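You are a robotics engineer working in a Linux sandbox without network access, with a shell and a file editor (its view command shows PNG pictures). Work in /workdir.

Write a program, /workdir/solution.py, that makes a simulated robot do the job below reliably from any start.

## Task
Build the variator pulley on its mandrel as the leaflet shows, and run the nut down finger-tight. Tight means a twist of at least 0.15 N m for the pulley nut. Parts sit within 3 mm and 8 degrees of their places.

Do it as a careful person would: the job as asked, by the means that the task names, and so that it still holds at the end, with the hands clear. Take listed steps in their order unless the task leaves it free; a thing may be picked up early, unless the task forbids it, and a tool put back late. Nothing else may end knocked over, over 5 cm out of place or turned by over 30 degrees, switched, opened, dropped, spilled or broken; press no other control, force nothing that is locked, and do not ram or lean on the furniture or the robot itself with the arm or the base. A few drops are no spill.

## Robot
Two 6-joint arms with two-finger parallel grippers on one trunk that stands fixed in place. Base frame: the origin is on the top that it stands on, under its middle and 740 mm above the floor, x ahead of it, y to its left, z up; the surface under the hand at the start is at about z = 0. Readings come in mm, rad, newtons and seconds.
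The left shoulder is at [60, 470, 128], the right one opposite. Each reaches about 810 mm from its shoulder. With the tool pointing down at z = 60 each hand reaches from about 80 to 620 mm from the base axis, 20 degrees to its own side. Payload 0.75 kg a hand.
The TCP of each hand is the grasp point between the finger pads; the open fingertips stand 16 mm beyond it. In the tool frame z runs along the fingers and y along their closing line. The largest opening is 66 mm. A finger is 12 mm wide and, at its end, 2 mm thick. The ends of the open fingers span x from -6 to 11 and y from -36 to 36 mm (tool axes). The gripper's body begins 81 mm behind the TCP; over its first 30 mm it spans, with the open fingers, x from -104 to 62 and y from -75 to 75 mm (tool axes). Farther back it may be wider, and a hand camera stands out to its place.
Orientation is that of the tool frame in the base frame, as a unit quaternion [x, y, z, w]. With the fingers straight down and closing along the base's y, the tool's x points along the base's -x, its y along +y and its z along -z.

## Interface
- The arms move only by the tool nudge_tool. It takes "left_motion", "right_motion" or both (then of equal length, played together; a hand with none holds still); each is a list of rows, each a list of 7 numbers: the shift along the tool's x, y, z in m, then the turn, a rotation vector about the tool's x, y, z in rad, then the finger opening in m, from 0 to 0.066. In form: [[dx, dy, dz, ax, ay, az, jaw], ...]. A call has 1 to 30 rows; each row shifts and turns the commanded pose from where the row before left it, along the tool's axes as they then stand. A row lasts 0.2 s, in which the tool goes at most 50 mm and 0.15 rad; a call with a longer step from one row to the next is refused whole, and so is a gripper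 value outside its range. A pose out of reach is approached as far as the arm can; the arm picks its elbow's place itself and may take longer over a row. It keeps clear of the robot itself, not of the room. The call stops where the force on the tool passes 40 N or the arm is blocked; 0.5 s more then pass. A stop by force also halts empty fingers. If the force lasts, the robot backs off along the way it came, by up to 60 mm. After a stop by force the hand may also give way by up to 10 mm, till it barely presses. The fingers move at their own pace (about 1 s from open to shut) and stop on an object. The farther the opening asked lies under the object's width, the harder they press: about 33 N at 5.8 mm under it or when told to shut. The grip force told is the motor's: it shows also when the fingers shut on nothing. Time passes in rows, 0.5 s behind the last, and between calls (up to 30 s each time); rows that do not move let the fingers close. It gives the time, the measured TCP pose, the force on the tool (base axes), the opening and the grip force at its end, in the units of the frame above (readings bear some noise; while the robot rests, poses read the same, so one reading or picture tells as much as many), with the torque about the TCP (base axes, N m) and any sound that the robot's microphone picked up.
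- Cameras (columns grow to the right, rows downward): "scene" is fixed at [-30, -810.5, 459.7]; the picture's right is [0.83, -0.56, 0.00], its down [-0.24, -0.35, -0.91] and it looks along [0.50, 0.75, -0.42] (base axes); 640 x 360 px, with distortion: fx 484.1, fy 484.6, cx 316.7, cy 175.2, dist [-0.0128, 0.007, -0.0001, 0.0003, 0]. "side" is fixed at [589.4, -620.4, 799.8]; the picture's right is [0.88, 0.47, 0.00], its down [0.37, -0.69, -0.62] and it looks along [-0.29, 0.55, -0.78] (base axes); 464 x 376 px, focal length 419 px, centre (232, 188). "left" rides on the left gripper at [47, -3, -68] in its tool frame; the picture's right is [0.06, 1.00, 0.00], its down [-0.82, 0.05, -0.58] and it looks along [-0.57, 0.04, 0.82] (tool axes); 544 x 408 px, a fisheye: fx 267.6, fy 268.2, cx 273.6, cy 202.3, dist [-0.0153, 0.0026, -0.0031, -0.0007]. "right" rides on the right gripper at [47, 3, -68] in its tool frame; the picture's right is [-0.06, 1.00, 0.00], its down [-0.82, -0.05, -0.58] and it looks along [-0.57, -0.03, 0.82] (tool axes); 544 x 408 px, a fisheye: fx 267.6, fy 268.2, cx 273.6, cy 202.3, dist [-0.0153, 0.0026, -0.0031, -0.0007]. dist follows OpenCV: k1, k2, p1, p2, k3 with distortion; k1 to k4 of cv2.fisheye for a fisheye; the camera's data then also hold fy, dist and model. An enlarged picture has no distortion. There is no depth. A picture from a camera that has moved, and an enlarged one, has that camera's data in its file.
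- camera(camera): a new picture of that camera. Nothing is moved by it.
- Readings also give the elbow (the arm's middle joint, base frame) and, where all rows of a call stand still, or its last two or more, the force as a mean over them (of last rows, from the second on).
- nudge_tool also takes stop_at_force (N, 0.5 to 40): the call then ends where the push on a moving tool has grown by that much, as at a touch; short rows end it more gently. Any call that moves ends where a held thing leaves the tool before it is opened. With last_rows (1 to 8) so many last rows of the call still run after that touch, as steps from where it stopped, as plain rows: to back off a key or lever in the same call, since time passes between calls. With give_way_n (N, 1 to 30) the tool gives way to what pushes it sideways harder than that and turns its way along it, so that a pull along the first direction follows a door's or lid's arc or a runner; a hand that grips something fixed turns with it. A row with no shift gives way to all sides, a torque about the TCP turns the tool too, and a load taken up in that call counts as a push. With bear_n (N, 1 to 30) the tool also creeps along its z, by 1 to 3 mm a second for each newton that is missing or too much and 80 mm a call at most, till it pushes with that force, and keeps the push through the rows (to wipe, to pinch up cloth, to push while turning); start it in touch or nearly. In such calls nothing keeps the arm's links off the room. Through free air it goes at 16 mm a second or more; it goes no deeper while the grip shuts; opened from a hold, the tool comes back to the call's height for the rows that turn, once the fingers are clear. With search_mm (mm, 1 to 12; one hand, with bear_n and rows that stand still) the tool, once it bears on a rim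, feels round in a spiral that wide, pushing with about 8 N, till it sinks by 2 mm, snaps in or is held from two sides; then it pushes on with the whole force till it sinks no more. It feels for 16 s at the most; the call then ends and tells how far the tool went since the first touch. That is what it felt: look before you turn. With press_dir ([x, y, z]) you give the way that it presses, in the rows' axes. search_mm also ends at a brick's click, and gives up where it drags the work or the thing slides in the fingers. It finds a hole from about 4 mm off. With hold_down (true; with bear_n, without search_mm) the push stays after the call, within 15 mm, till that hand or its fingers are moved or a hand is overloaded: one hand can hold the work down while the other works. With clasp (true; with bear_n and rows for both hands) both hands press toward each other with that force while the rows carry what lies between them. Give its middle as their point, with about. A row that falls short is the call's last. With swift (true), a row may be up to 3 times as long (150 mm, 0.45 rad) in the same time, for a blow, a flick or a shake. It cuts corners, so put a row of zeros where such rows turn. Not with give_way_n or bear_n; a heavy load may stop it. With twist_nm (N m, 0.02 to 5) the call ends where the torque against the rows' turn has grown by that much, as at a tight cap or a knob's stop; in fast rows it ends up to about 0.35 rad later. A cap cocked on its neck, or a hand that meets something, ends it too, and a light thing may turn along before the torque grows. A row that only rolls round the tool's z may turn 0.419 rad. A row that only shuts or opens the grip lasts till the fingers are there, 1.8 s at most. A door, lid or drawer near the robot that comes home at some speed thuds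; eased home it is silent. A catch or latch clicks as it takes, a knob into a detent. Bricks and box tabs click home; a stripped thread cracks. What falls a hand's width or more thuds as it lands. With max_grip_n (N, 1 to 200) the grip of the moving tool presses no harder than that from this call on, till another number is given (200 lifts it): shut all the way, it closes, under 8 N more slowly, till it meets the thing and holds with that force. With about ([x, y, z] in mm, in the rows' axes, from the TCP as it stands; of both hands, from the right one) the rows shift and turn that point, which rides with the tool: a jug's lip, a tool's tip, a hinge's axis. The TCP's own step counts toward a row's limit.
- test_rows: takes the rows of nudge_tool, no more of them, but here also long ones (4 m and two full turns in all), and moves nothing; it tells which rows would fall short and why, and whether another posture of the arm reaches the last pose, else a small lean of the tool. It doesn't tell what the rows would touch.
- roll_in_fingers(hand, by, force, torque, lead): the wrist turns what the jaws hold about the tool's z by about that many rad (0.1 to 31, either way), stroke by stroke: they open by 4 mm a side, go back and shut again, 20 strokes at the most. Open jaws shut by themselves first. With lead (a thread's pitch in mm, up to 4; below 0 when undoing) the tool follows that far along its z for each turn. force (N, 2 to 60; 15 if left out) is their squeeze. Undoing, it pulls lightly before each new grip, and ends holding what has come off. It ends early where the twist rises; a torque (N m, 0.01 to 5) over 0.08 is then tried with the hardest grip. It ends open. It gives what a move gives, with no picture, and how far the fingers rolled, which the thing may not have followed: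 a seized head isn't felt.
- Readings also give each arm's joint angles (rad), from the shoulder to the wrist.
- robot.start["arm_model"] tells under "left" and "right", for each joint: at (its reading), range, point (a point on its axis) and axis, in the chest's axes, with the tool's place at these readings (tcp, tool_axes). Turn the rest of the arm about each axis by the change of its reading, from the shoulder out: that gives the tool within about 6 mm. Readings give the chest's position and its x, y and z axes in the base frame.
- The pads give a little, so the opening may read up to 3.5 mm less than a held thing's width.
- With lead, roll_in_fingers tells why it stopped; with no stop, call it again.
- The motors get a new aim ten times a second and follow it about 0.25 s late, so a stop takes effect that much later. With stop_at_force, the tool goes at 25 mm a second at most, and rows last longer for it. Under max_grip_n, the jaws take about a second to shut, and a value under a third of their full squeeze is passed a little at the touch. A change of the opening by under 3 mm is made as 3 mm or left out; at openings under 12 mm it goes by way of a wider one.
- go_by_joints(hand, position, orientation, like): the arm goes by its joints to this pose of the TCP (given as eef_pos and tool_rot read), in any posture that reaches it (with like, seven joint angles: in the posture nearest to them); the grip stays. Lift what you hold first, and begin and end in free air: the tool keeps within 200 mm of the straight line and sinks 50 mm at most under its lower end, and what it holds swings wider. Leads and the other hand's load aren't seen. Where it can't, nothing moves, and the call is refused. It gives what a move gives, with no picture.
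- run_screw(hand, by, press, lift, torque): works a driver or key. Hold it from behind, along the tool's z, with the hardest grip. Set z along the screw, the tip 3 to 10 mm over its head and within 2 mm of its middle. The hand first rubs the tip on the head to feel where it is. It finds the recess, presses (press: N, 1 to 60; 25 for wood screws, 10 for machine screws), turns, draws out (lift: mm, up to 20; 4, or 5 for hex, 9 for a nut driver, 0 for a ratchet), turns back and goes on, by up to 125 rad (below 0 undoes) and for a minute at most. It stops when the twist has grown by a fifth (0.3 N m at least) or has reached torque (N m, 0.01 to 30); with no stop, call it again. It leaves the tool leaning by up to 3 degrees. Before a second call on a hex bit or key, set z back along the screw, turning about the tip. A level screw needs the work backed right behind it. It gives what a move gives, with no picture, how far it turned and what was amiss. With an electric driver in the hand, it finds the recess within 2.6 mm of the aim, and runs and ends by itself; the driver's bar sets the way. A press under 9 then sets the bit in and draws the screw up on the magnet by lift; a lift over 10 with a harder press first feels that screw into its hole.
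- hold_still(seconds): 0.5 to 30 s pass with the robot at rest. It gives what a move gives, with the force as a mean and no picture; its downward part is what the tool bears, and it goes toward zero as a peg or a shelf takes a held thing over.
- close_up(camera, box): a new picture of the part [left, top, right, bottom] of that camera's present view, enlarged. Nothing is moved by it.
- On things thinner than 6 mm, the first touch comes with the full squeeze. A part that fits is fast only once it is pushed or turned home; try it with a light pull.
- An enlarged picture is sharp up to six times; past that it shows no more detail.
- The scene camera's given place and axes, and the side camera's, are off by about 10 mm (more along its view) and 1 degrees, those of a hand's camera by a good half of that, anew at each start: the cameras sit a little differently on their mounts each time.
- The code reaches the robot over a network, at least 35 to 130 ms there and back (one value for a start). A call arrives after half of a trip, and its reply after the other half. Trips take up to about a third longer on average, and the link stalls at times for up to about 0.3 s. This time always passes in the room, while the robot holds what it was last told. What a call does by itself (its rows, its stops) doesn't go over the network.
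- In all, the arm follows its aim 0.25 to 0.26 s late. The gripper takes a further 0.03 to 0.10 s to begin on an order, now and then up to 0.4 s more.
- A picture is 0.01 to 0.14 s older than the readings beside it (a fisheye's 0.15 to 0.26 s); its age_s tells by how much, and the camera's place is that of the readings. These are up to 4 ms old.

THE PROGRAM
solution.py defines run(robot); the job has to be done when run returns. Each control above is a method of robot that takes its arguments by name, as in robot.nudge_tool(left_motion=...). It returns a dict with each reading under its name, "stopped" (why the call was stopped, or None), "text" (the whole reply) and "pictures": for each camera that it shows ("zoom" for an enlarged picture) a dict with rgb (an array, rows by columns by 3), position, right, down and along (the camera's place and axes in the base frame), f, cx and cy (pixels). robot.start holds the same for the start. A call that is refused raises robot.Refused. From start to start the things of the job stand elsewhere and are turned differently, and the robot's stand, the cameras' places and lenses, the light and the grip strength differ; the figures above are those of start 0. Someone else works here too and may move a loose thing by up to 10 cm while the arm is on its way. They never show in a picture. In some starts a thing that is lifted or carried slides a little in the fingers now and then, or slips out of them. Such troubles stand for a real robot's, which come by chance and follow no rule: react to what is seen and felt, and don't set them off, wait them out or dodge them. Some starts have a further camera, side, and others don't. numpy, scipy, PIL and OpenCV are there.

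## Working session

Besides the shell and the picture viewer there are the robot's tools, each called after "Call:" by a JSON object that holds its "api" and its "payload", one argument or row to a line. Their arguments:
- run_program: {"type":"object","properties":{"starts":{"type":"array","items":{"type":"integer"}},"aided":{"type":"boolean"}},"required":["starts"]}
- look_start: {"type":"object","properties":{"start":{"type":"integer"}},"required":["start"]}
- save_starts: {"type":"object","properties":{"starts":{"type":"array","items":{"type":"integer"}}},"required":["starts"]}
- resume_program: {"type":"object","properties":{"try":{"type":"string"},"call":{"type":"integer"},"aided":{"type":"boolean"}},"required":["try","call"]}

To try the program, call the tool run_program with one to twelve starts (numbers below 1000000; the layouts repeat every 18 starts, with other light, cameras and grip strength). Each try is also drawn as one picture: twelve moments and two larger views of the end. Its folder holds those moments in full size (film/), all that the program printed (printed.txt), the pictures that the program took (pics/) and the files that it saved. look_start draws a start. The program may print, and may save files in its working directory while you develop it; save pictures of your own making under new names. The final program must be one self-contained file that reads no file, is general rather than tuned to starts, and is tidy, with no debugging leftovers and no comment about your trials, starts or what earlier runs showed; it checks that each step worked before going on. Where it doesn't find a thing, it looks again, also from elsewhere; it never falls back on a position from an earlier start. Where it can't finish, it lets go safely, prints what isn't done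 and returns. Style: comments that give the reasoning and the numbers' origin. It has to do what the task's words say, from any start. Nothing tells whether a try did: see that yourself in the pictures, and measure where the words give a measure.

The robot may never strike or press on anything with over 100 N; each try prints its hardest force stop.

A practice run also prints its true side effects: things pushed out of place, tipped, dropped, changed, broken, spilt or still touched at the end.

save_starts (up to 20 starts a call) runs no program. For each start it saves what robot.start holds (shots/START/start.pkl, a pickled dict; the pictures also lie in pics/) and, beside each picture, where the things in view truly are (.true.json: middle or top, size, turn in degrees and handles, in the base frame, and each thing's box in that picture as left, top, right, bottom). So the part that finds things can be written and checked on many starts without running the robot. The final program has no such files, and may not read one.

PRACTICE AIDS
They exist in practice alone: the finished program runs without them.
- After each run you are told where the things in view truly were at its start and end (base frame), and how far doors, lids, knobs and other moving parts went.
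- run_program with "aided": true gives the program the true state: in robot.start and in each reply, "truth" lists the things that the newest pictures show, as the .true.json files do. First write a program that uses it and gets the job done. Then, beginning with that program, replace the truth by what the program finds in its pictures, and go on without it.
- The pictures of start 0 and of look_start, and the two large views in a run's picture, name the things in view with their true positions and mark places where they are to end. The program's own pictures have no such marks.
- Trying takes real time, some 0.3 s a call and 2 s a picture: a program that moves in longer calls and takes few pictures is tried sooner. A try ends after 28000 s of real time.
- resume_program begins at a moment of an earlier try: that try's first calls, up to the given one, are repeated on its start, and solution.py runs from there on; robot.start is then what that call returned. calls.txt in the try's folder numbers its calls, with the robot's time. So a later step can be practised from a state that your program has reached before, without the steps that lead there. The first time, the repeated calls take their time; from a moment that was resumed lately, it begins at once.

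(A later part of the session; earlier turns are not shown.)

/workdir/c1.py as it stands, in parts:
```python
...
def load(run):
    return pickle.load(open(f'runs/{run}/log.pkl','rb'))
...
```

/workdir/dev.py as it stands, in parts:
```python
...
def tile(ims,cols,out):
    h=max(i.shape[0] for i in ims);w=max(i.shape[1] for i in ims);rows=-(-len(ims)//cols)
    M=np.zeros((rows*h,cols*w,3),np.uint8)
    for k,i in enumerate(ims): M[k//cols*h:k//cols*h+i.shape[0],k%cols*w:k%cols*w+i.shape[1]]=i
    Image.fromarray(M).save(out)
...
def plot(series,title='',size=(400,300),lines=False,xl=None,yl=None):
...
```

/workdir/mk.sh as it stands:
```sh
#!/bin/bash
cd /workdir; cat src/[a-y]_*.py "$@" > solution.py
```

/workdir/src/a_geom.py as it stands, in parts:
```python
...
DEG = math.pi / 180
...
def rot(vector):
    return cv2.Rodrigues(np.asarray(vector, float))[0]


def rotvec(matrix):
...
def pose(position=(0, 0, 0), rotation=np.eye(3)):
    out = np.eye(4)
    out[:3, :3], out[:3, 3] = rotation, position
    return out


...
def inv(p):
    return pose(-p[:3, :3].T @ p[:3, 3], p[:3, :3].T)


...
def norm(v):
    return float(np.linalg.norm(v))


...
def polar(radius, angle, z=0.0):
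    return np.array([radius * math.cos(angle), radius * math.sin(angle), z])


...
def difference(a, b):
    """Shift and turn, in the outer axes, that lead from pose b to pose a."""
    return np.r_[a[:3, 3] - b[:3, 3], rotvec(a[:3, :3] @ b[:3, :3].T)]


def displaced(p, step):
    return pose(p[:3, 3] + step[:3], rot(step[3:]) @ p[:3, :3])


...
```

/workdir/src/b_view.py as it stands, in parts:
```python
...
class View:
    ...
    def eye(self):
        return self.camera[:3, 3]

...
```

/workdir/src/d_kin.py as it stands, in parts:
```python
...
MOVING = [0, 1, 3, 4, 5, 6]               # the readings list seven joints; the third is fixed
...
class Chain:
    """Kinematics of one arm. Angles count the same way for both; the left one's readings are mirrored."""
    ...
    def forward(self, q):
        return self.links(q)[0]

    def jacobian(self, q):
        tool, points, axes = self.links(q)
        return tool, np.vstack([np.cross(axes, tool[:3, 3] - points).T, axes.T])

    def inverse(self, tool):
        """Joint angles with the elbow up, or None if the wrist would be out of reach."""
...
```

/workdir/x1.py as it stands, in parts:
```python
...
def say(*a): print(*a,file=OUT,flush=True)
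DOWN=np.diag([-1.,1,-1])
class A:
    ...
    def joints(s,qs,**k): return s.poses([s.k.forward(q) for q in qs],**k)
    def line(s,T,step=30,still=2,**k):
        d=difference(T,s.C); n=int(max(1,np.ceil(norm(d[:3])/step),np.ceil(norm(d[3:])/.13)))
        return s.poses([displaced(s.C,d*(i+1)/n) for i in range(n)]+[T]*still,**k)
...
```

```bash
cd /workdir; cat > g1.py <<'E'
from dev import *
import sys
res=[]
for r in sys.argv[1:]:
    x=pickle.load(open(f'runs/{r}/res.pkl','rb')); res+=x[0]; print(open(f'runs/{r}/out.txt').read(), 'res',np.array([l[4] for l in x[1]]).mean(0),np.array([l[4] for l in x[1]]).std(0))
for name in sorted(set(x[2] for x in res)):
    E=np.array([np.c_[x[4][:,:3]@rot(Z*x[3]),x[4][:,3:]/DEG] for x in res if x[2]==name])
    print(name)
    for k,n in enumerate(['rad','tan','z']): print('  ',n,'mean',E[:,:,k].mean(0),'sd',E[:,:,k].std(0))
    print('   rot',np.sqrt((E[:,:,3:]**2).sum(2).mean(0)))
E
python3 g1.py 010_start4 010_start22
```

```text
sync 0.9 [ 0.2  0.2 -0.6 -0.   0.  -0. ] None
sync 5.0 [ 0.2  0.  -0.4  0.   0.  -0. ] None
287.2104015350342 308.3
 res [-0.06  0.11  0.21] [0.33 0.27 0.34]
sync 0.9 [ 0.6  0.1 -0.3  0.   0.  -0. ] None
sync 5.0 [ 0.2  0.  -0.4  0.   0.  -0. ] None
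292.9262709617615 312.0
 res [ 0.14 -0.04  0.1 ] [0.3  0.25 0.35]
A
   rad mean [-2.52 -0.49  0.85  0.92  0.4  -0.07 -0.42 -0.03] sd [1.62 0.61 1.05 0.98 0.59 0.59 0.48 0.57]
   tan mean [-0.05 -0.02 -0.    0.14  0.18  0.12  0.16  0.04] sd [1.42 0.59 0.58 0.9  0.82 0.64 0.54 0.45]
   z mean [-7.14 -3.09 -2.07 -2.51 -1.98 -1.55 -0.99  0.52] sd [2.87 1.95 3.05 3.12 2.53 2.7  3.05 1.79]
   rot [1.08 0.64 0.49 0.46 0.37 0.35 0.38 0.31]
B
   rad mean [-2.79 -0.42  0.71  0.3   0.06 -0.03 -0.1  -0.08] sd [1.28 0.81 0.66 0.79 0.62 0.52 0.71 0.66]
   tan mean [-0.4   0.27 -0.1   0.34  0.1  -0.18 -0.08  0.03] sd [1.44 0.81 0.73 0.71 0.34 0.36 0.49 0.36]
   z mean [-7.36 -3.87 -1.41 -0.21 -0.07  0.57  0.36 -0.18] sd [1.57 2.41 2.11 1.23 1.02 1.95 1.87 2.37]
   rot [1.23 0.63 0.32 0.3  0.26 0.26 0.31 0.32]
C
   rad mean [-2.95  0.55  0.72  0.35 -0.27 -0.14 -0.03  0.07] sd [1.69 1.06 0.75 0.72 0.53 0.75 0.36 0.48]
   tan mean [ 0.4   0.22  0.22  0.09 -0.14  0.09  0.2  -0.15] sd [1.21 0.88 0.71 0.49 0.23 0.43 0.86 0.39]
   z mean [-7.33 -1.79 -0.24  0.84  0.35  0.04  0.1   0.59] sd [1.2  2.34 1.97 1.73 1.88 1.66 1.86 1.56]
   rot [1.21 0.43 0.35 0.32 0.25 0.37 0.27 0.27]
D
   rad mean [-2.82 -0.8   0.16  0.15 -0.09 -0.3  -0.06 -0.3 ] sd [1.73 0.8  0.64 0.83 0.74 0.73 0.62 0.56]
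   tan mean [-0.19 -0.48  0.33 -0.18  0.09 -0.27 -0.06  0.25] sd [1.29 1.17 0.87 0.85 0.67 1.01 0.8  0.78]
   z mean [-7.38 -2.99 -1.03 -0.38 -0.62  0.13  0.66  0.71] sd [1.41 1.52 1.05 0.96 1.93 1.03 1.35 2.05]
   rot [1.27 0.58 0.29 0.31 0.32 0.33 0.27 0.29]
```

```bash
cd /workdir && cat > e.py <<'E'
def run(robot):
    rs=np.random.RandomState(0); res=[]; t0=time.time()
    L=A(robot,'left');R=A(robot,'right')
    for a,sg in((R,-1),(L,1)):
        a.line(pose(a.C[:3,3]*[1,1,0]+Z*270,DOWN)); a.line(pose((300,sg*430,260),DOWN))
    half=np.array([3.5,14,4,2,3.5,3])/1000; small=np.array([.5,.5,.7,1.5,1.5,2])/1000
    for a,sg in((R,-1),(L,1)):
      for trial in range(3):
        dist=[450,550,510][trial]; az=-sg*rs.uniform(.9,1.1); G=pose(a.k.shoulder*[1,1,0]+polar(dist,az,120),rot(Z*(az+rs.uniform(-1.5,1.5)))@DOWN)
        for name,gain,kick,still,dz in [('A',0,0,0,3),('B',.7,[.7,0,0,0,0,0],0,3),('C',.6,[.7,0,0,.5,0,.5],1,2),('D',.8,[.8,0,.7,0,0,0],1,3)]:
            up=lambda z,b=0: displaced(G,np.r_[polar(-b,az,z),0,0,0])
            a.line(displaced(up(60,30),np.r_[rs.randn(2)*15,0,0,0,rs.randn()*.2]),still=0)
            q_old=a.q; a.line(up(50),still=0); last=np.sign(a.q-q_old); a.line(up(30),step=10); E=[np.r_[difference(a.k.forward(a.q),up(30)),a.res]]
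            for z in range(8):
                T,J=a.k.jacobian(a.q); e=difference(G,T); e[2]=0; e[3:]*=.5
                fb=np.linalg.solve(J,e); want=np.linalg.solve(J,np.r_[0,0,-dz,0,0,0])+gain*fb
                d=np.where(np.abs(want)>small,np.sign(want),last)
                a.joints([a.qc+want+np.array(kick)*half*(d-last)]*(1+still)); last=d
                E.append(np.r_[difference(a.k.forward(a.q),pose(np.r_[G[:2,3],T[2,3]-dz],G[:3,:3])),a.res])
            res.append((a.h,dist,name,az,np.array(E)))
      a.line(pose((300,sg*430,260),DOWN))
    say(time.time()-t0,a.last['t'])
    pickle.dump((res,R.log,L.log),open('res.pkl','wb'))
E
./mk.sh x1.py e.py
```

```text
(no output)
```

Call:
{"api": "run_program", "payload": {
  "starts": [4,22,40]
}}

```text
start 4: the program ran to its end; ended at 276 s after 270 calls; force stops 0; side effects: none; picture: runs/011_start4/film.png
truly, at the start (base frame, mm): steel bush middle [341.0, -57.0, 17.0], turned -154.0 degrees; sliding pulley face middle [226.0, 158.0, 19.0], turned 113.0 degrees; ramp plate middle [248.0, 351.0, 5.0], turned -109.0 degrees; roller weight middle [141.0, -220.0, 17.0], turned -90.0 degrees; roller weight middle [141.0, -265.0, 17.0], turned -90.0 degrees; roller weight middle [141.0, -310.0, 17.0], turned -90.0 degrees; roller weight middle [179.0, -220.0, 17.0], turned -90.0 degrees; roller weight middle [179.0, -265.0, 17.0], turned -90.0 degrees; roller weight middle [179.0, -310.0, 17.0], turned -90.0 degrees; slide guide middle [333.0, -330.0, 10.0], turned 138.0 degrees; slide guide middle [144.0, -128.0, 10.0], turned -39.0 degrees; slide guide middle [321.0, -257.0, 10.0], turned 113.0 degrees; thick washer middle [267.0, -344.0, 18.0], turned -90.0 degrees;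 pulley nut middle [344.0, -107.0, 7.0], turned -93.0 degrees; leaflet middle [489.0, -97.0, 133.0], turned -90.0 degrees
truly, at the end (base frame, mm): steel bush middle [341.0, -57.0, 17.0], turned -154.0 degrees; sliding pulley face middle [226.0, 158.0, 19.0], turned 113.0 degrees; ramp plate middle [248.0, 351.0, 5.0], turned -109.0 degrees; roller weight middle [141.0, -220.0, 17.0], turned -90.0 degrees; roller weight middle [141.0, -265.0, 17.0], turned -90.0 degrees; roller weight middle [141.0, -310.0, 17.0], turned -90.0 degrees; roller weight middle [179.0, -220.0, 17.0], turned -90.0 degrees; roller weight middle [179.0, -265.0, 17.0], turned -90.0 degrees; roller weight middle [179.0, -310.0, 17.0], turned -90.0 degrees; slide guide middle [333.0, -330.0, 10.0], turned 138.0 degrees; slide guide middle [144.0, -128.0, 10.0], turned -39.0 degrees; slide guide middle [321.0, -257.0, 10.0], turned 113.0 degrees; thick washer middle [267.0, -344.0, 18.0], turned -90.0 degrees; pulley nut middle [344.0, -107.0, 7.0], turned -93.0 degrees; leaflet middle [489.0, -97.0, 133.0], turned -90.0 degrees

start 22: the program ran to its end; ended at 278 s after 270 calls; force stops 0; side effects: none; picture: runs/011_start22/film.png
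truly, at the start (base frame, mm): steel bush middle [341.0, -57.0, 17.0], turned -154.0 degrees; sliding pulley face middle [226.0, 158.0, 19.0], turned 113.0 degrees; ramp plate middle [248.0, 351.0, 5.0], turned -109.0 degrees; roller weight middle [141.0, -220.0, 17.0], turned -90.0 degrees; roller weight middle [141.0, -265.0, 17.0], turned -90.0 degrees; roller weight middle [141.0, -310.0, 17.0], turned -90.0 degrees; roller weight middle [179.0, -220.0, 17.0], turned -90.0 degrees; roller weight middle [179.0, -265.0, 17.0], turned -90.0 degrees; roller weight middle [179.0, -310.0, 17.0], turned -90.0 degrees; slide guide middle [333.0, -330.0, 10.0], turned 138.0 degrees; slide guide middle [144.0, -128.0, 10.0], turned -39.0 degrees; slide guide middle [321.0, -257.0, 10.0], turned 113.0 degrees; thick washer middle [267.0, -344.0, 18.0], turned -90.0 degrees; pulley nut middle [344.0, -107.0, 7.0], turned -93.0 degrees; leaflet middle [489.0, -97.0, 133.0], turned -90.0 degrees
truly, at the end (base frame, mm): steel bush middle [341.0, -57.0, 17.0], turned -154.0 degrees; sliding pulley face middle [226.0, 158.0, 19.0], turned 113.0 degrees; ramp plate middle [248.0, 351.0, 5.0], turned -109.0 degrees; roller weight middle [141.0, -220.0, 17.0], turned -90.0 degrees; roller weight middle [141.0, -265.0, 17.0], turned -90.0 degrees; roller weight middle [141.0, -310.0, 17.0], turned -90.0 degrees; roller weight middle [179.0, -220.0, 17.0], turned -90.0 degrees; roller weight middle [179.0, -265.0, 17.0], turned -90.0 degrees; roller weight middle [179.0, -310.0, 17.0], turned -90.0 degrees; slide guide middle [333.0, -330.0, 10.0], turned 138.0 degrees; slide guide middle [144.0, -128.0, 10.0], turned -39.0 degrees; slide guide middle [321.0, -257.0, 10.0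], turned 113.0 degrees; thick washer middle [267.0, -344.0, 18.0], turned -90.0 degrees; pulley nut middle [344.0, -107.0, 7.0], turned -93.0 degrees; leaflet middle [489.0, -97.0, 133.0], turned -90.0 degrees

start 40: the program ran to its end; ended at 280 s after 270 calls; force stops 0; side effects: none; picture: runs/011_start40/film.png
truly, at the start (base frame, mm): steel bush middle [341.0, -57.0, 17.0], turned -154.0 degrees; sliding pulley face middle [226.0, 158.0, 19.0], turned 113.0 degrees; ramp plate middle [248.0, 351.0, 5.0], turned -109.0 degrees; roller weight middle [141.0, -220.0, 17.0], turned -90.0 degrees; roller weight middle [141.0, -265.0, 17.0], turned -90.0 degrees; roller weight middle [141.0, -310.0, 17.0], turned -90.0 degrees; roller weight middle [179.0, -220.0, 17.0], turned -90.0 degrees; roller weight middle [179.0, -265.0, 17.0], turned -90.0 degrees; roller weight middle [179.0, -310.0, 17.0], turned -90.0 degrees; slide guide middle [333.0, -330.0, 10.0], turned 138.0 degrees; slide guide middle [144.0, -128.0, 10.0], turned -38.0 degrees; slide guide middle [321.0, -256.0, 10.0], turned 114.0 degrees; thick washer middle [267.0, -344.0, 18.0], turned -90.0 degrees; pulley nut middle [344.0, -107.0, 7.0], turned -93.0 degrees; leaflet middle [489.0, -97.0, 133.0], turned -90.0 degrees
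truly, at the end (base frame, mm): steel bush middle [341.0, -57.0, 17.0], turned -154.0 degrees; sliding pulley face middle [226.0, 158.0, 19.0], turned 113.0 degrees; ramp plate middle [248.0, 351.0, 5.0], turned -109.0 degrees; roller weight middle [141.0, -220.0, 17.0], turned -90.0 degrees; roller weight middle [141.0, -265.0, 17.0], turned -90.0 degrees; roller weight middle [141.0, -310.0, 17.0], turned -90.0 degrees; roller weight middle [179.0, -220.0, 17.0], turned -90.0 degrees; roller weight middle [179.0, -265.0, 17.0], turned -90.0 degrees; roller weight middle [179.0, -310.0, 17.0], turned -90.0 degrees; slide guide middle [333.0, -330.0, 10.0], turned 138.0 degrees; slide guide middle [144.0, -128.0, 10.0], turned -38.0 degrees; slide guide middle [321.0, -256.0, 10.0], turned 114.0 degrees; thick washer middle [267.0, -344.0, 18.0], turned -90.0 degrees; pulley nut middle [344.0, -107.0, 7.0], turned -93.0 degrees; leaflet middle [489.0, -97.0, 133.0], turned -90.0 degrees
```

```bash
cd /workdir; sed -i 's/x\[4\]\[:,3:\]/x[4][:,3:6]/' g1.py; cat >> g1.py <<'E'
for x in [x for x in res if x[2]=='A'][:8]:
    P=x[4][:,:3]@rot(Z*x[3]); Q=(x[4][:,:3]-x[4][:,6:])@rot(Z*x[3]); print(x[:2],'rad',P[:,0],Q[:,0],'\n     tan',P[:,1],Q[:,1],'z',P[:,2])
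E
python3 g1.py 011_start4 011_start22 011_start40
```

```text
260.61375093460083 276.1
 res [-0.04  0.09  0.21] [0.26 0.25 0.37]
263.38523983955383 277.7
 res [ 0.15 -0.01  0.06] [0.26 0.26 0.36]
263.3319389820099 280.4
 res [ 0.1  -0.02  0.02] [0.32 0.3  0.39]
A
   rad mean [1.4  1.45 1.23 1.18 1.24 1.14 1.26 1.13 0.95] sd [0.88 0.74 0.73 0.74 0.59 0.48 0.56 0.48 0.62]
   tan mean [0.03 0.03 0.09 0.06 0.06 0.08 0.09 0.11 0.13] sd [1.25 1.27 1.29 1.28 1.28 1.29 1.3  1.32 1.28]
   z mean [-7.92  0.7  -0.39  0.51  0.28  0.24  0.37  0.08  0.02] sd [7.51 0.92 0.94 0.6  0.76 0.63 0.63 0.73 0.7 ]
   rot [1.51 1.5  1.51 1.5  1.44 1.43 1.39 1.39 1.4 ]
B
   rad mean [ 1.19  0.44 -0.13 -0.14 -0.15 -0.18 -0.14 -0.04  0.05] sd [0.57 0.45 0.47 0.48 0.43 0.46 0.34 0.46 0.46]
   tan mean [ 0.75  0.39  0.05 -0.09  0.26  0.16  0.09 -0.07 -0.11] sd [1.44 1.13 0.71 0.53 0.44 0.43 0.49 0.43 0.5 ]
   z mean [-5.12 -0.65 -0.62  0.12 -0.65  0.31  0.21 -0.18  0.21] sd [8.65 1.37 1.41 2.12 2.13 1.12 1.44 1.57 1.28]
   rot [1.34 1.04 0.73 0.53 0.44 0.32 0.27 0.28 0.25]
C
   rad mean [ 1.07  0.21  0.09  0.12 -0.15 -0.03 -0.21 -0.03 -0.02] sd [0.79 0.52 0.48 0.53 0.43 0.36 0.44 0.39 0.5 ]
   tan mean [ 0.26  0.45  0.13 -0.16 -0.13 -0.14 -0.02 -0.11  0.06] sd [1.43 0.91 0.56 0.42 0.4  0.45 0.31 0.41 0.29]
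   z mean [-4.76 -0.96 -0.32 -0.25 -0.72  0.19 -0.16 -0.29  0.32] sd [8.71 1.25 1.44 1.39 1.93 1.3  1.63 1.67 1.23]
   rot [1.37 1.04 0.74 0.58 0.49 0.39 0.35 0.27 0.23]
D
   rad mean [ 1.16 -1.41 -0.5  -0.13 -0.01  0.19 -0.01 -0.2  -0.1 ] sd [0.89 0.81 0.64 0.47 0.64 0.43 0.33 0.45 0.48]
   tan mean [ 0.33 -0.1  -0.05 -0.05  0.17 -0.17 -0.13  0.19 -0.25] sd [1.59 1.27 0.57 0.65 0.6  0.59 0.72 0.7  0.81]
   z mean [-4.66 -3.86 -0.11 -0.96  0.43  0.03 -0.61  0.48  0.36] sd [8.18 2.01 1.21 1.73 1.34 1.75 1.39 1.03 1.69]
   rot [1.33 1.23 0.83 0.62 0.4  0.29 0.26 0.23 0.21]
('right', 450) rad [1.88 1.94 2.25 1.95 2.28 2.12 2.1  1.75 1.99] [1.81 1.87 2.41 2.08 2.31 1.86 2.25 1.53 2.08] 
     tan [-0.05 -0.19 -0.36 -0.12 -0.13 -0.17 -0.26 -0.4  -0.19] [ 0.03 -0.47 -0.44 -0.48 -0.47 -0.47 -0.45 -0.42 -0.46] z [-1.58  0.78  0.71  1.08  1.    1.01  0.32 -0.01  0.38]
('right', 550) rad [3.12 2.09 1.93 2.68 2.03 1.66 1.79 1.59 1.77] [2.7  2.09 1.94 2.72 2.15 1.9  1.57 1.52 1.79] 
     tan [-0.09 -0.01 -0.25 -0.2   0.01 -0.14 -0.18 -0.34 -0.16] [-0.15 -0.17 -0.14 -0.15 -0.17 -0.16 -0.16 -0.14 -0.16] z [-13.37  -0.93  -0.94   1.98  -0.91  -0.51   0.65  -0.37   0.93]
('right', 510) rad [2.59 2.81 2.54 2.44 2.35 1.91 2.31 2.13 1.66] [2.69 2.55 1.99 2.49 2.08 2.03 2.2  2.3  1.59] 
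     tan [-1.16 -1.38 -1.17 -1.27 -1.27 -1.33 -1.32 -1.17 -1.12] [-1.32 -1.29 -1.32 -1.3  -1.3  -1.3  -1.3  -1.32 -1.32] z [-11.17   0.76   0.28   0.41   0.46  -0.53   1.47   0.19   0.16]
('left', 450) rad [0.25 0.39 0.67 0.68 1.18 1.21 1.42 1.39 0.61] [0.32 0.5  0.81 0.82 1.47 1.12 1.65 1.17 0.79] 
     tan [0.89 0.8  0.77 0.77 0.78 0.8  0.94 0.66 0.82] [0.92 0.94 0.94 0.94 0.93 0.92 0.89 0.94 0.91] z [ 0.66  0.49  0.39 -0.42 -0.21  0.8  -1.   -0.24  0.07]
('left', 550) rad [2.05 2.12 1.85 1.79 1.62 1.34 0.85 1.35 1.42] [2.15 2.18 1.86 1.75 1.84 1.63 1.09 1.63 1.6 ] 
     tan [2.81 2.76 2.9  2.62 2.43 2.48 2.42 2.56 2.32] [2.68 2.69 2.68 2.72 2.75 2.75 2.77 2.76 2.79] z [-18.42  -0.    -0.22  -0.33   0.98   0.37  -0.74   1.01   0.76]
('left', 510) rad [1.42 1.51 0.66 0.99 0.97 0.92 1.02 1.14 1.74] [1.84 1.79 0.96 0.7  1.15 1.   1.02 0.99 1.59] 
     tan [0.1  0.13 0.14 0.38 0.47 0.27 0.3  0.21 0.32] [-0.14 -0.14  0.44  0.41  0.39  0.42  0.41  0.43  0.41] z [-1.7   0.91 -1.2   0.09 -0.2   0.3   0.13  0.01  1.61]
('right', 450) rad [1.7  1.79 1.61 1.37 1.39 0.99 0.71 0.39 0.9 ] [1.9  1.23 1.55 1.05 1.58 0.93 0.49 0.33 0.85] 
     tan [-0.31 -0.24 -0.12 -0.21 -0.37 -0.25 -0.26 -0.26 -0.29] [0.08 0.07 0.05 0.06 0.09 0.07 0.08 0.08 0.08] z [-1.34  1.68  1.3   0.49  0.22 -0.19  0.92  0.81  0.28]
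('right', 550) rad [1.48 1.82 1.53 1.5  1.45 1.61 1.62 0.81 0.68] [1.28 1.81 1.71 1.27 1.46 1.38 1.89 0.76 0.81] 
     tan [-1.53 -1.44 -1.58 -1.48 -1.46 -1.42 -1.66 -1.45 -1.36] [-1.22 -1.23 -1.22 -1.23 -1.24 -1.24 -1.22 -1.24 -1.25] z [-15.27   2.77  -2.42   0.66   1.1    0.05   0.    -1.29   0.07]
```

```bash
cd /workdir && python3 - <<'E'
from dev import *
st=pickle.load(open('shots/4/start.pkl','rb')); ims=[]
for k,h in((1,'right'),(2,'left')):
    K=Chain(st,h)
    for j in (1,2,4):
        S=[]
        for r in ['011_start4','011_start22','011_start40','010_start4']:
            L=pickle.load(open(f'runs/{r}/res.pkl','rb'))[k]
            S.append(([norm((K.forward(l[1])[:3,3]-K.shoulder)[:2]) for l in L],[(l[0]-l[1])[j]*1000 for l in L]))
        ims.append(plot(S,f'{h} j{j} aim-q vs reach',(500,380)))
tile(ims,3,'v/a.png')
L=pickle.load(open(f'runs/011_start4/res.pkl','rb'))[1]
for l in L[46:70]: print((l[0]-l[1])*1000,l[1],l[3])
E
```

```text
[ -3.34 -10.98  13.39   1.87  -7.44   6.6 ] [ 0.91  0.68  0.71 -0.    1.76  0.93] [-11.3, -13.1, -5.4]
[ -0.79 -53.29 104.83   5.   -54.16   4.61] [ 0.91  0.89  0.35 -0.01  1.91  1.23] [-8.0, -10.6, -2.4]
[ -0.89 -58.91  65.07   2.97 -36.68   1.61] [ 0.92  0.85  0.54 -0.    1.78  1.24] [14.0, 17.7, 3.5]
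[ -1.02 -48.71  42.71   2.93 -24.39   1.66] [ 0.92  0.83  0.58 -0.    1.76  1.24] [13.8, 20.1, 3.6]
[ -0.64 -47.11  36.56   3.07 -20.14   1.7 ] [ 0.91  0.83  0.61 -0.    1.74  1.24] [15.7, 19.8, 3.3]
[ -0.72 -50.14  48.97   3.05 -26.29   1.74] [ 0.91  0.83  0.61 -0.    1.73  1.24] [13.8, 18.2, 3.6]
[ -1.05 -49.17  44.04   2.94 -25.37   1.78] [ 0.92  0.82  0.63 -0.    1.72  1.24] [15.3, 18.6, 2.8]
[ -0.81 -46.04  36.47   3.03 -20.8    1.81] [ 0.92  0.82  0.66 -0.    1.7   1.24] [13.2, 19.2, 2.1]
[ -0.76 -45.47  37.61   3.05 -21.03   1.85] [ 0.91  0.81  0.67 -0.    1.69  1.24] [14.1, 18.7, 3.3]
[ -0.5  -46.81  38.83   3.15 -22.91   1.89] [ 0.91  0.81  0.68 -0.    1.68  1.24] [13.6, 18.9, 2.3]
[ -0.79 -47.42  43.09   3.05 -25.73   1.92] [ 0.91  0.81  0.69 -0.    1.67  1.24] [13.9, 19.2, 2.0]
[  1.5  -40.43  27.43   2.05  -9.38   5.6 ] [ 0.92  0.67  0.76 -0.    1.73  1.41] [10.8, 13.3, 1.6]
[ -2.15 -24.47  46.36   1.88 -25.92  -2.39] [ 0.92  0.86  0.41 -0.    1.88  1.24] [-9.8, -12.0, -4.8]
[ -1.48 -41.19  26.37   2.11 -15.1   -0.39] [ 0.92  0.83  0.58 -0.    1.76  1.24] [14.8, 20.4, 3.2]
[ -1.31 -46.82  39.63   2.83 -22.23   1.32] [ 0.91  0.8   0.64 -0.    1.72  1.24] [13.4, 18.6, 3.4]
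[ -1.16 -58.07  59.87   3.67 -38.68   2.02] [ 0.91  0.8   0.66 -0.    1.71  1.24] [14.3, 20.3, 3.1]
[ -1.36 -51.08  46.77   4.35 -28.73   2.81] [ 0.91  0.78  0.71 -0.    1.67  1.24] [13.9, 18.0, 2.8]
[ -1.71 -47.42  40.57   5.01 -27.01   3.48] [ 0.91  0.77  0.73 -0.    1.65  1.24] [10.0, 13.2, 1.1]
[ -1.06 -46.34  37.35   4.05 -25.59   4.05] [ 0.91  0.77  0.75 -0.    1.63  1.24] [13.1, 18.4, 2.6]
[ -1.54 -46.25  41.99   3.94 -29.38   4.72] [ 0.91  0.77  0.75 -0.    1.63  1.24] [12.7, 17.4, 2.2]
[ -1.64 -46.85  45.68   4.06 -30.23   5.13] [ 0.91  0.76  0.76 -0.    1.61  1.24] [12.6, 16.0, 1.2]
[ -1.56 -48.03  46.52   4.22 -30.58   3.63] [ 0.91  0.76  0.78 -0.    1.6   1.24] [12.7, 16.2, 2.8]
[  0.83 -41.74  34.43   1.51 -13.67  -2.4 ] [ 0.99  0.59  0.9  -0.    1.67  1.14] [9.7, 15.3, 2.8]
[  2.87 -38.72  81.95   2.89 -40.42   8.61] [ 0.91  0.87  0.37 -0.    1.9   1.23] [-8.8, -10.4, -3.9]
```

View /workdir/v/a.png

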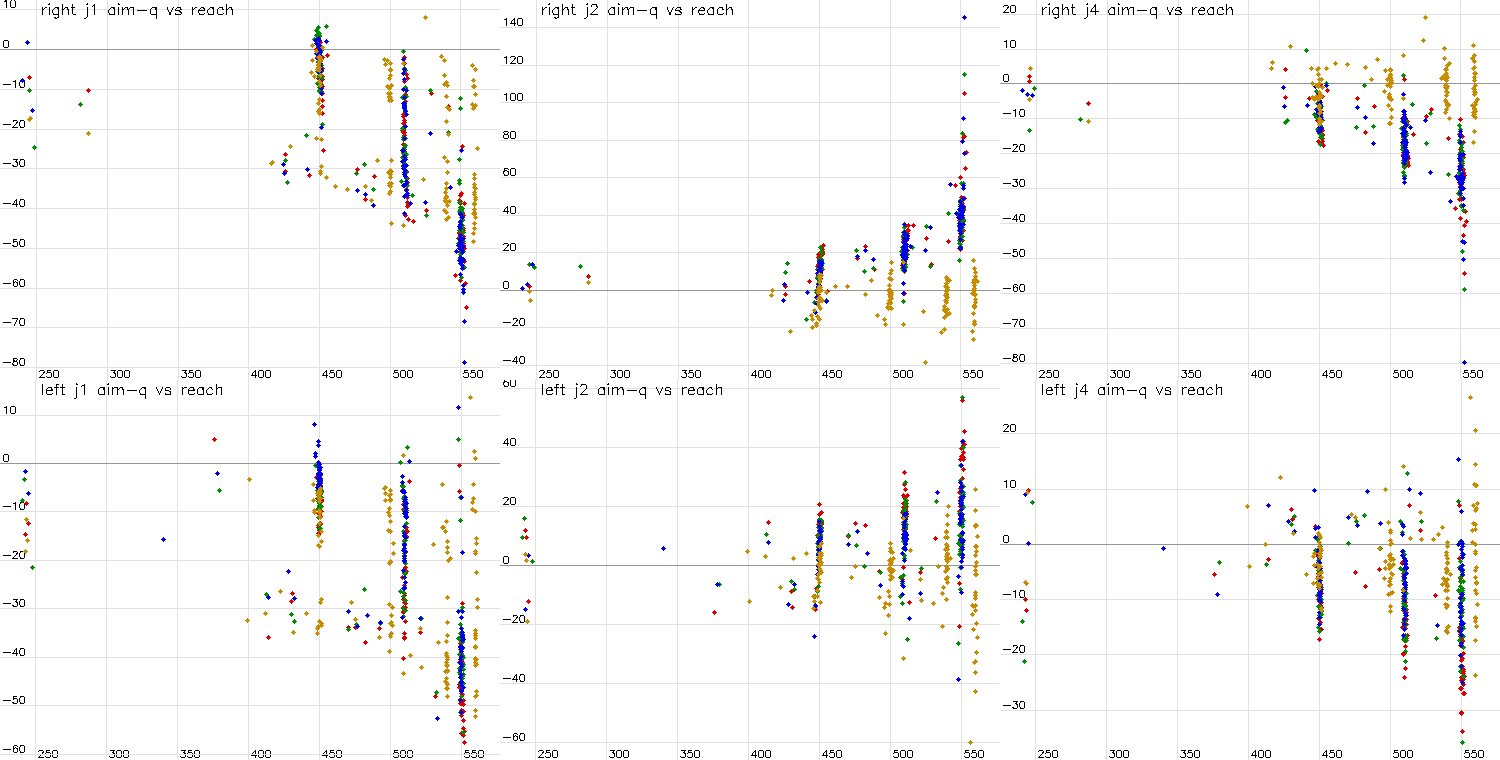

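```bash
cd /workdir && cat > src/e_arm.py <<'E'


# --------------------------------------------------------------------------
# Driving an arm whose joints stick. A joint comes to rest at the edge of a
# friction band behind its aim, so the aim is put that far ahead of it.
# --------------------------------------------------------------------------

BAND_MIDDLE = np.array([0, -19, -1, 0, -3, 0]) / 1000     # rad, from slow ramps of each joint
BAND_HALF = np.array([2.8, 14, 6, 1.5, 3, 2.5]) / 1000
STANDS_STILL = np.array([0.4, 0.4, 1, 1.5, 0.8, 2]) / 1000  # smaller steps are not worth asking for
ROW_SHIFT, ROW_TURN = 45.0, 0.14                           # just inside the limits of one row
FULL_OPENING = 66.0


class Arm:
    def __init__(self, robot, side):
        self.robot, self.side, self.chain = robot, side, Chain(robot.start, side)
        self.offsets = np.zeros(6)      # true joint angles less their readings
        self.trim = np.zeros(6)         # what the friction model has been missing lately
        self.edge = np.array([1.0, -1, 1, 1, 1, 1])
        self.take(robot.start)
        self.opening = FULL_OPENING
        self.resynchronise()

    def read(self, name):
        return self.reply[f'{self.side}_{name}']

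    def take(self, reply):
        self.reply = reply
        self.stated = pose(self.read('eef_pos'), Rotation.from_quat(self.read('tool_rot')).as_matrix())
        # The angles read to about 0.4 mrad and the position to 0.1 mm; together they are finer.
        angles = np.array(self.read('joint angles'))[MOVING] * self.chain.signs
        tool, jacobian = self.chain.jacobian(angles)
        lever = jacobian[:3] / 0.1
        self.angles = angles + np.linalg.solve(lever.T @ lever + np.eye(6) / 0.0004 ** 2,
                                               lever.T @ (self.stated[:3, 3] - tool[:3, 3]) / 0.1)

    @property
    def q(self):
        return self.angles + self.offsets

    @property
    def tool(self):
        return self.chain.forward(self.q)

    def resynchronise(self):
        """Rows are steps from a commanded pose that is never told, so command a known one."""
        self.command, self.aim = self.stated, self.angles
        self.take(self.robot.go_by_joints(hand=self.side, position=self.read('eef_pos'),
                                          orientation=self.read('tool_rot')))

    def send(self, aims, **options):
        """Command these joint angles one after another. Tells whether the arm was left to do so."""
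        rows = []
        for aim in aims:
            step = difference(self.chain.forward(aim), self.command)
            count = max(1, math.ceil(norm(step[:3]) / ROW_SHIFT), math.ceil(norm(step[3:]) / ROW_TURN))
            for between in np.linspace(self.aim, aim, count + 1)[1:]:
                command = self.chain.forward(between)
                row = inv(self.command) @ command
                rows.append(np.r_[row[:3, 3] / 1000, rotvec(row), self.opening / 1000].tolist())
                self.command = command
            self.aim = aim
        for first in range(0, len(rows), 30):
            self.take(self.robot.nudge_tool(**{f'{self.side}_motion': rows[first:first + 30]}, **options))
            if self.reply['stopped']:
                self.command, self.aim = self.stated, self.angles
                return False
        return True

    def follow(self, path, rest=0, learn=True):
        """Take the true joint angles along a path, then stand still for so many rows."""
        aims, aim, anchor = [], self.aim, self.q
        asked = np.zeros(6, bool)
        for q in path:
            moves = np.abs(q - anchor) > STANDS_STILL
            self.edge = np.where(moves, np.sign(q - anchor), self.edge)
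            anchor, asked = np.where(moves, q, anchor), asked | moves
            aim = np.where(moves, q - self.offsets + BAND_MIDDLE + self.edge * BAND_HALF + self.trim, aim)
            aims.append(aim)
        done = self.send(aims + [aim] * rest)
        if done and learn:
            self.trim = np.clip(self.trim + LEARN * asked * (anchor - self.q), -0.03, 0.03)
        return done

LEARN = 0.6
E
cat > x1.py <<'E'
import pickle,time,sys
np.set_printoptions(precision=2,suppress=True,linewidth=200)
OUT=open('out.txt','w')
def say(*a): print(*a,file=OUT,flush=True)
DOWN=np.diag([-1.,1,-1])
def jline(a,q,**k):
    n=max(1,math.ceil(norm(a.chain.forward(q)[:3,3]-a.tool[:3,3])/30),math.ceil(np.abs(q-a.q).max()/.12))
    return a.follow(np.linspace(a.q,q,n+1)[1:],**k)
E
cat > e.py <<'E'
def run(robot):
    global LEARN
    rs=np.random.RandomState(0); res=[]; t0=time.time()
    L=Arm(robot,'left');R=Arm(robot,'right')
    for a,sg in((R,-1),(L,1)):
        jline(a,a.chain.inverse(pose((300,sg*430,280),DOWN)))
    for a,sg in((R,-1),(L,1)):
      for trial in range(3):
        dist=[450,565,510][trial]; az=-sg*rs.uniform(.9,1.1); G=pose(a.chain.shoulder*[1,1,0]+polar(dist,az,122),rot(Z*(az+rs.uniform(-1.5,1.5)))@DOWN)
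        qg=a.chain.inverse(G); S=np.eye(6)[1]/dist
        for name,LEARN,gain,still,dz in [('A',.6,1,0,3),('B',.3,1,0,3),('C',.6,.7,0,2),('D',.5,.8,1,2)]:
            jline(a,qg-S*70+rs.randn(6)*[.03,0,.05,.05,.05,.3]+[0,-.03,.1,0,0,0])
            a.follow([(a.q+qg-S*45)/2,qg-S*45,qg-S*35,qg-S*25],rest=1); E=[np.r_[difference(a.tool,a.chain.forward(qg-S*25))]]
            for k in range(8):
                q=a.q; T,J=a.chain.jacobian(q)
                land=q+S*(T[2,3]-G[2,3]); Tl,Jl=a.chain.jacobian(land); e=difference(G,Tl)
                if k==0: qn=land+(qg-land)*[1,1,1,1,1,1]
                else:
                    js=[0,1,4,5]; qn=land.copy(); qn[js]+=gain*np.linalg.solve(Jl[[0,1,2,5]][:,js],e[[0,1,2,5]])
                h=T[2,3]-G[2,3]-dz
                a.follow([qn-S*h],rest=still)
                hh=a.tool[2,3]-G[2,3]; e=difference(a.chain.forward(a.q+S*hh),G); e[2]=hh-h
                E.append(e)
            res.append((a.side,dist,name,az,np.array(E))); say(a.side,dist,name,a.trim*1000,a.read('contact_force'),a.reply['stopped'])
      jline(a,a.chain.inverse(pose((300,sg*430,280),DOWN)))
    say(time.time()-t0,a.reply['t'])
    pickle.dump(res,open('res.pkl','wb'))
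E
./mk.sh x1.py e.py; cat > g1.py <<'E'
from dev import *
import sys
res=[]
for r in sys.argv[1:]: res+=pickle.load(open(f'runs/{r}/res.pkl','rb'))
for name in sorted(set(x[2] for x in res)):
    E=np.array([np.c_[x[4][:,:3]@rot(Z*x[3]),x[4][:,3:6]/DEG] for x in res if x[2]==name])
    print(name)
    for k,n in enumerate(['rad','tan','z']): print('  ',n,'mean',E[:,:,k].mean(0),'sd',E[:,:,k].std(0))
    print('   rot',np.sqrt((E[:,:,3:]**2).sum(2).mean(0)))
E
```

```text
(no output)
```

Call:
{"api": "run_program", "payload": {
  "starts": [4,22,40]
}}

```text
start 4: the program ran to its end; ended at 257 s after 247 calls; force stops 0; side effects: none; picture: runs/012_start4/film.png
truly, at the start (base frame, mm): steel bush middle [341.0, -57.0, 17.0], turned -154.0 degrees; sliding pulley face middle [226.0, 158.0, 19.0], turned 113.0 degrees; ramp plate middle [248.0, 351.0, 5.0], turned -109.0 degrees; roller weight middle [141.0, -220.0, 17.0], turned -90.0 degrees; roller weight middle [141.0, -265.0, 17.0], turned -90.0 degrees; roller weight middle [141.0, -310.0, 17.0], turned -90.0 degrees; roller weight middle [179.0, -220.0, 17.0], turned -90.0 degrees; roller weight middle [179.0, -265.0, 17.0], turned -90.0 degrees; roller weight middle [179.0, -310.0, 17.0], turned -90.0 degrees; slide guide middle [333.0, -330.0, 10.0], turned 138.0 degrees; slide guide middle [144.0, -128.0, 10.0], turned -39.0 degrees; slide guide middle [321.0, -257.0, 10.0], turned 113.0 degrees; thick washer middle [267.0, -344.0, 18.0], turned -90.0 degrees; pulley nut middle [344.0, -107.0, 7.0], turned -93.0 degrees; leaflet middle [489.0, -97.0, 133.0], turned -90.0 degrees
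truly, at the end (base frame, mm): steel bush middle [341.0, -57.0, 17.0], turned -154.0 degrees; sliding pulley face middle [226.0, 158.0, 19.0], turned 113.0 degrees; ramp plate middle [248.0, 351.0, 5.0], turned -109.0 degrees; roller weight middle [141.0, -220.0, 17.0], turned -90.0 degrees; roller weight middle [141.0, -265.0, 17.0], turned -90.0 degrees; roller weight middle [141.0, -310.0, 17.0], turned -90.0 degrees; roller weight middle [179.0, -220.0, 17.0], turned -90.0 degrees; roller weight middle [179.0, -265.0, 17.0], turned -90.0 degrees; roller weight middle [179.0, -310.0, 17.0], turned -90.0 degrees; slide guide middle [333.0, -330.0, 10.0], turned 138.0 degrees; slide guide middle [144.0, -128.0, 10.0], turned -39.0 degrees; slide guide middle [321.0, -257.0, 10.0], turned 113.0 degrees; thick washer middle [267.0, -344.0, 18.0], turned -90.0 degrees; pulley nut middle [344.0, -107.0, 7.0], turned -93.0 degrees; leaflet middle [489.0, -97.0, 133.0], turned -90.0 degrees

start 22: the program ran to its end; ended at 258 s after 247 calls; force stops 0; side effects: none; picture: runs/012_start22/film.png
truly, at the start (base frame, mm): steel bush middle [341.0, -57.0, 17.0], turned -154.0 degrees; sliding pulley face middle [226.0, 158.0, 19.0], turned 113.0 degrees; ramp plate middle [248.0, 351.0, 5.0], turned -109.0 degrees; roller weight middle [141.0, -220.0, 17.0], turned -90.0 degrees; roller weight middle [141.0, -265.0, 17.0], turned -90.0 degrees; roller weight middle [141.0, -310.0, 17.0], turned -90.0 degrees; roller weight middle [179.0, -220.0, 17.0], turned -90.0 degrees; roller weight middle [179.0, -265.0, 17.0], turned -90.0 degrees; roller weight middle [179.0, -310.0, 17.0], turned -90.0 degrees; slide guide middle [333.0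, -330.0, 10.0], turned 138.0 degrees; slide guide middle [144.0, -128.0, 10.0], turned -39.0 degrees; slide guide middle [321.0, -257.0, 10.0], turned 113.0 degrees; thick washer middle [267.0, -344.0, 18.0], turned -90.0 degrees; pulley nut middle [344.0, -107.0, 7.0], turned -93.0 degrees; leaflet middle [489.0, -97.0, 133.0], turned -90.0 degrees
truly, at the end (base frame, mm): steel bush middle [341.0, -57.0, 17.0], turned -154.0 degrees; sliding pulley face middle [226.0, 158.0, 19.0], turned 113.0 degrees; ramp plate middle [248.0, 351.0, 5.0], turned -109.0 degrees; roller weight middle [141.0, -220.0, 17.0], turned -90.0 degrees; roller weight middle [141.0, -265.0, 17.0], turned -90.0 degrees; roller weight middle [141.0, -310.0, 17.0], turned -90.0 degrees; roller weight middle [179.0, -220.0, 17.0], turned -90.0 degrees; roller weight middle [179.0, -265.0, 17.0], turned -90.0 degrees; roller weight middle [179.0, -310.0, 17.0], turned -90.0 degrees; slide guide middle [333.0, -330.0, 10.0], turned 138.0 degrees; slide guide middle [144.0, -128.0, 10.0], turned -39.0 degrees; slide guide middle [321.0, -257.0, 10.0], turned 113.0 degrees; thick washer middle [267.0, -344.0, 18.0], turned -90.0 degrees; pulley nut middle [344.0, -107.0, 7.0], turned -93.0 degrees; leaflet middle [489.0, -97.0, 133.0], turned -90.0 degrees

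start 40: the program ran to its end; ended at 261 s after 247 calls; force stops 0; side effects: none; picture: runs/012_start40/film.png
truly, at the start (base frame, mm): steel bush middle [341.0, -57.0, 17.0], turned -154.0 degrees; sliding pulley face middle [226.0, 158.0, 19.0], turned 113.0 degrees; ramp plate middle [248.0, 351.0, 5.0], turned -109.0 degrees; roller weight middle [141.0, -220.0, 17.0], turned -90.0 degrees; roller weight middle [141.0, -265.0, 17.0], turned -90.0 degrees; roller weight middle [141.0, -310.0, 17.0], turned -90.0 degrees; roller weight middle [179.0, -220.0, 17.0], turned -90.0 degrees; roller weight middle [179.0, -265.0, 17.0], turned -90.0 degrees; roller weight middle [179.0, -310.0, 17.0], turned -90.0 degrees; slide guide middle [333.0, -330.0, 10.0], turned 138.0 degrees; slide guide middle [144.0, -128.0, 10.0], turned -38.0 degrees; slide guide middle [321.0, -256.0, 10.0], turned 114.0 degrees; thick washer middle [267.0, -344.0, 18.0], turned -90.0 degrees; pulley nut middle [344.0, -107.0, 7.0], turned -93.0 degrees; leaflet middle [489.0, -97.0, 133.0], turned -90.0 degrees
truly, at the end (base frame, mm): steel bush middle [341.0, -57.0, 17.0], turned -154.0 degrees; sliding pulley face middle [226.0, 158.0, 19.0], turned 113.0 degrees; ramp plate middle [248.0, 351.0, 5.0], turned -109.0 degrees; roller weight middle [141.0, -220.0, 17.0], turned -90.0 degrees; roller weight middle [141.0, -265.0, 17.0], turned -90.0 degrees; roller weight middle [141.0, -310.0, 17.0], turned -90.0 degrees; roller weight middle [179.0, -220.0, 17.0], turned -90.0 degrees; roller weight middle [179.0, -265.0, 17.0], turned -90.0 degrees; roller weight middle [179.0, -310.0, 17.0], turned -90.0 degrees; slide guide middle [333.0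, -330.0, 10.0], turned 138.0 degrees; slide guide middle [144.0, -128.0, 10.0], turned -38.0 degrees; slide guide middle [321.0, -256.0, 10.0], turned 114.0 degrees; thick washer middle [267.0, -344.0, 18.0], turned -90.0 degrees; pulley nut middle [344.0, -107.0, 7.0], turned -93.0 degrees; leaflet middle [489.0, -97.0, 133.0], turned -90.0 degrees
```

```bash
cd /workdir && python3 g1.py 012_start4 012_start22 012_start40; cat runs/012_start22/out.txt | awk 'NR%2'
```

```text
A
   rad mean [ 0.27 -0.48 -0.18  0.49 -0.   -0.43  0.42  0.02 -0.13] sd [1.01 0.8  0.66 0.78 0.57 0.66 0.85 0.64 0.72]
   tan mean [ 0.24  0.05  0.12 -0.26 -0.09  0.27  0.06 -0.16 -0.2 ] sd [0.82 0.52 0.6  0.49 0.56 0.89 0.5  0.38 0.61]
   z mean [-0.08 -0.87 -0.06  0.8  -0.86 -0.07 -0.38  0.   -0.21] sd [2.2  1.6  1.14 1.22 1.06 1.06 1.35 1.79 1.38]
   rot [0.41 0.28 0.34 0.41 0.36 0.35 0.34 0.42 0.42]
B
   rad mean [ 0.11 -0.15 -0.31  0.15  0.04 -0.02  0.02  0.14  0.13] sd [1.31 1.02 1.13 0.88 0.73 0.74 0.55 0.68 0.42]
   tan mean [ 0.14 -0.05  0.03 -0.09 -0.15 -0.18  0.01  0.05  0.06] sd [1.09 0.62 0.6  0.5  0.45 0.49 0.59 0.46 0.37]
   z mean [ 0.34  0.03 -0.62 -0.14 -0.1   0.68 -0.15  0.16 -0.06] sd [2.78 1.59 2.67 1.53 2.27 1.57 1.71 1.47 1.29]
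   rot [0.53 0.28 0.43 0.39 0.32 0.37 0.31 0.35 0.32]
C
   rad mean [-0.29 -0.59  0.16  0.05  0.44  0.3   0.1  -0.08 -0.02] sd [1.2  0.59 0.71 0.7  0.7  0.58 0.5  0.48 0.76]
   tan mean [ 0.08 -0.08 -0.24 -0.18 -0.12  0.06  0.1   0.07  0.11] sd [1.29 0.56 0.67 0.68 0.56 0.38 0.35 0.35 0.25]
   z mean [-0.13 -1.3  -0.16 -0.02 -0.16 -0.13  0.01 -0.41  0.22] sd [2.91 1.44 1.58 1.16 1.35 1.73 1.61 1.1  1.03]
   rot [0.55 0.27 0.28 0.31 0.35 0.34 0.35 0.41 0.4 ]
D
   rad mean [-0.09 -0.33  0.33  0.32  0.    0.2  -0.    0.02 -0.23] sd [1.51 0.64 0.81 0.78 0.62 0.68 0.56 0.51 1.14]
   tan mean [ 0.32 -0.58 -0.53 -0.3  -0.08 -0.13  0.    0.21  0.04] sd [1.55 0.99 0.63 0.45 0.42 0.61 0.33 0.5  0.27]
   z mean [ 0.07 -0.54  0.43 -0.28 -0.61  0.05 -0.18  0.28 -0.11] sd [2.1  0.98 1.43 1.45 1.19 1.24 1.35 1.2  1.87]
   rot [0.49 0.27 0.34 0.33 0.33 0.37 0.38 0.43 0.55]
right 450 A [ 0.39  1.77 -1.36  1.84  3.11  0.34] [-0.3, -1.9, 1.6] None
right 450 C [ -1.86  -0.25 -17.36   1.69   0.4   -6.73] [-4.8, -8.3, -1.2] None
right 565 A [-3.56 -2.35 -7.33 -0.52 18.05 -2.39] [-11.3, -15.3, -4.0] None
right 565 C [-1.1   1.91 -7.69  1.2   5.27 -0.43] [-10.8, -14.7, -4.0] None
right 510 A [-2.02 -0.15  0.35 -0.08 -0.35 -0.79] [-5.2, -8.2, -1.8] None
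right 510 C [-0.22 -2.61 -4.88 -0.87 -2.37  1.26] [-3.2, -5.9, 0.4] None
left 450 A [ 0.87  1.51 -9.95 -2.8   6.04 -3.15] [-4.8, 8.3, -2.1] None
left 450 C [-0.75  0.13 -8.99  0.34  5.73 -0.88] [-4.5, 8.6, -3.0] None
left 565 A [ -0.58   1.46 -30.     0.49   9.71  -4.17] [-8.0, 11.2, -1.7] None
left 565 C [ -0.33  -3.13 -30.     1.11   5.59  -3.24] [-6.6, 9.6, -1.6] None
left 510 A [ -1.08   4.17 -18.35   1.68  10.97  -1.54] [-4.3, 9.1, -2.4] None
left 510 C [  0.17  -2.54 -15.04   0.74   0.8   -1.81] [-6.1, 12.1, -2.1] None
162.64678955078125 258.3
```

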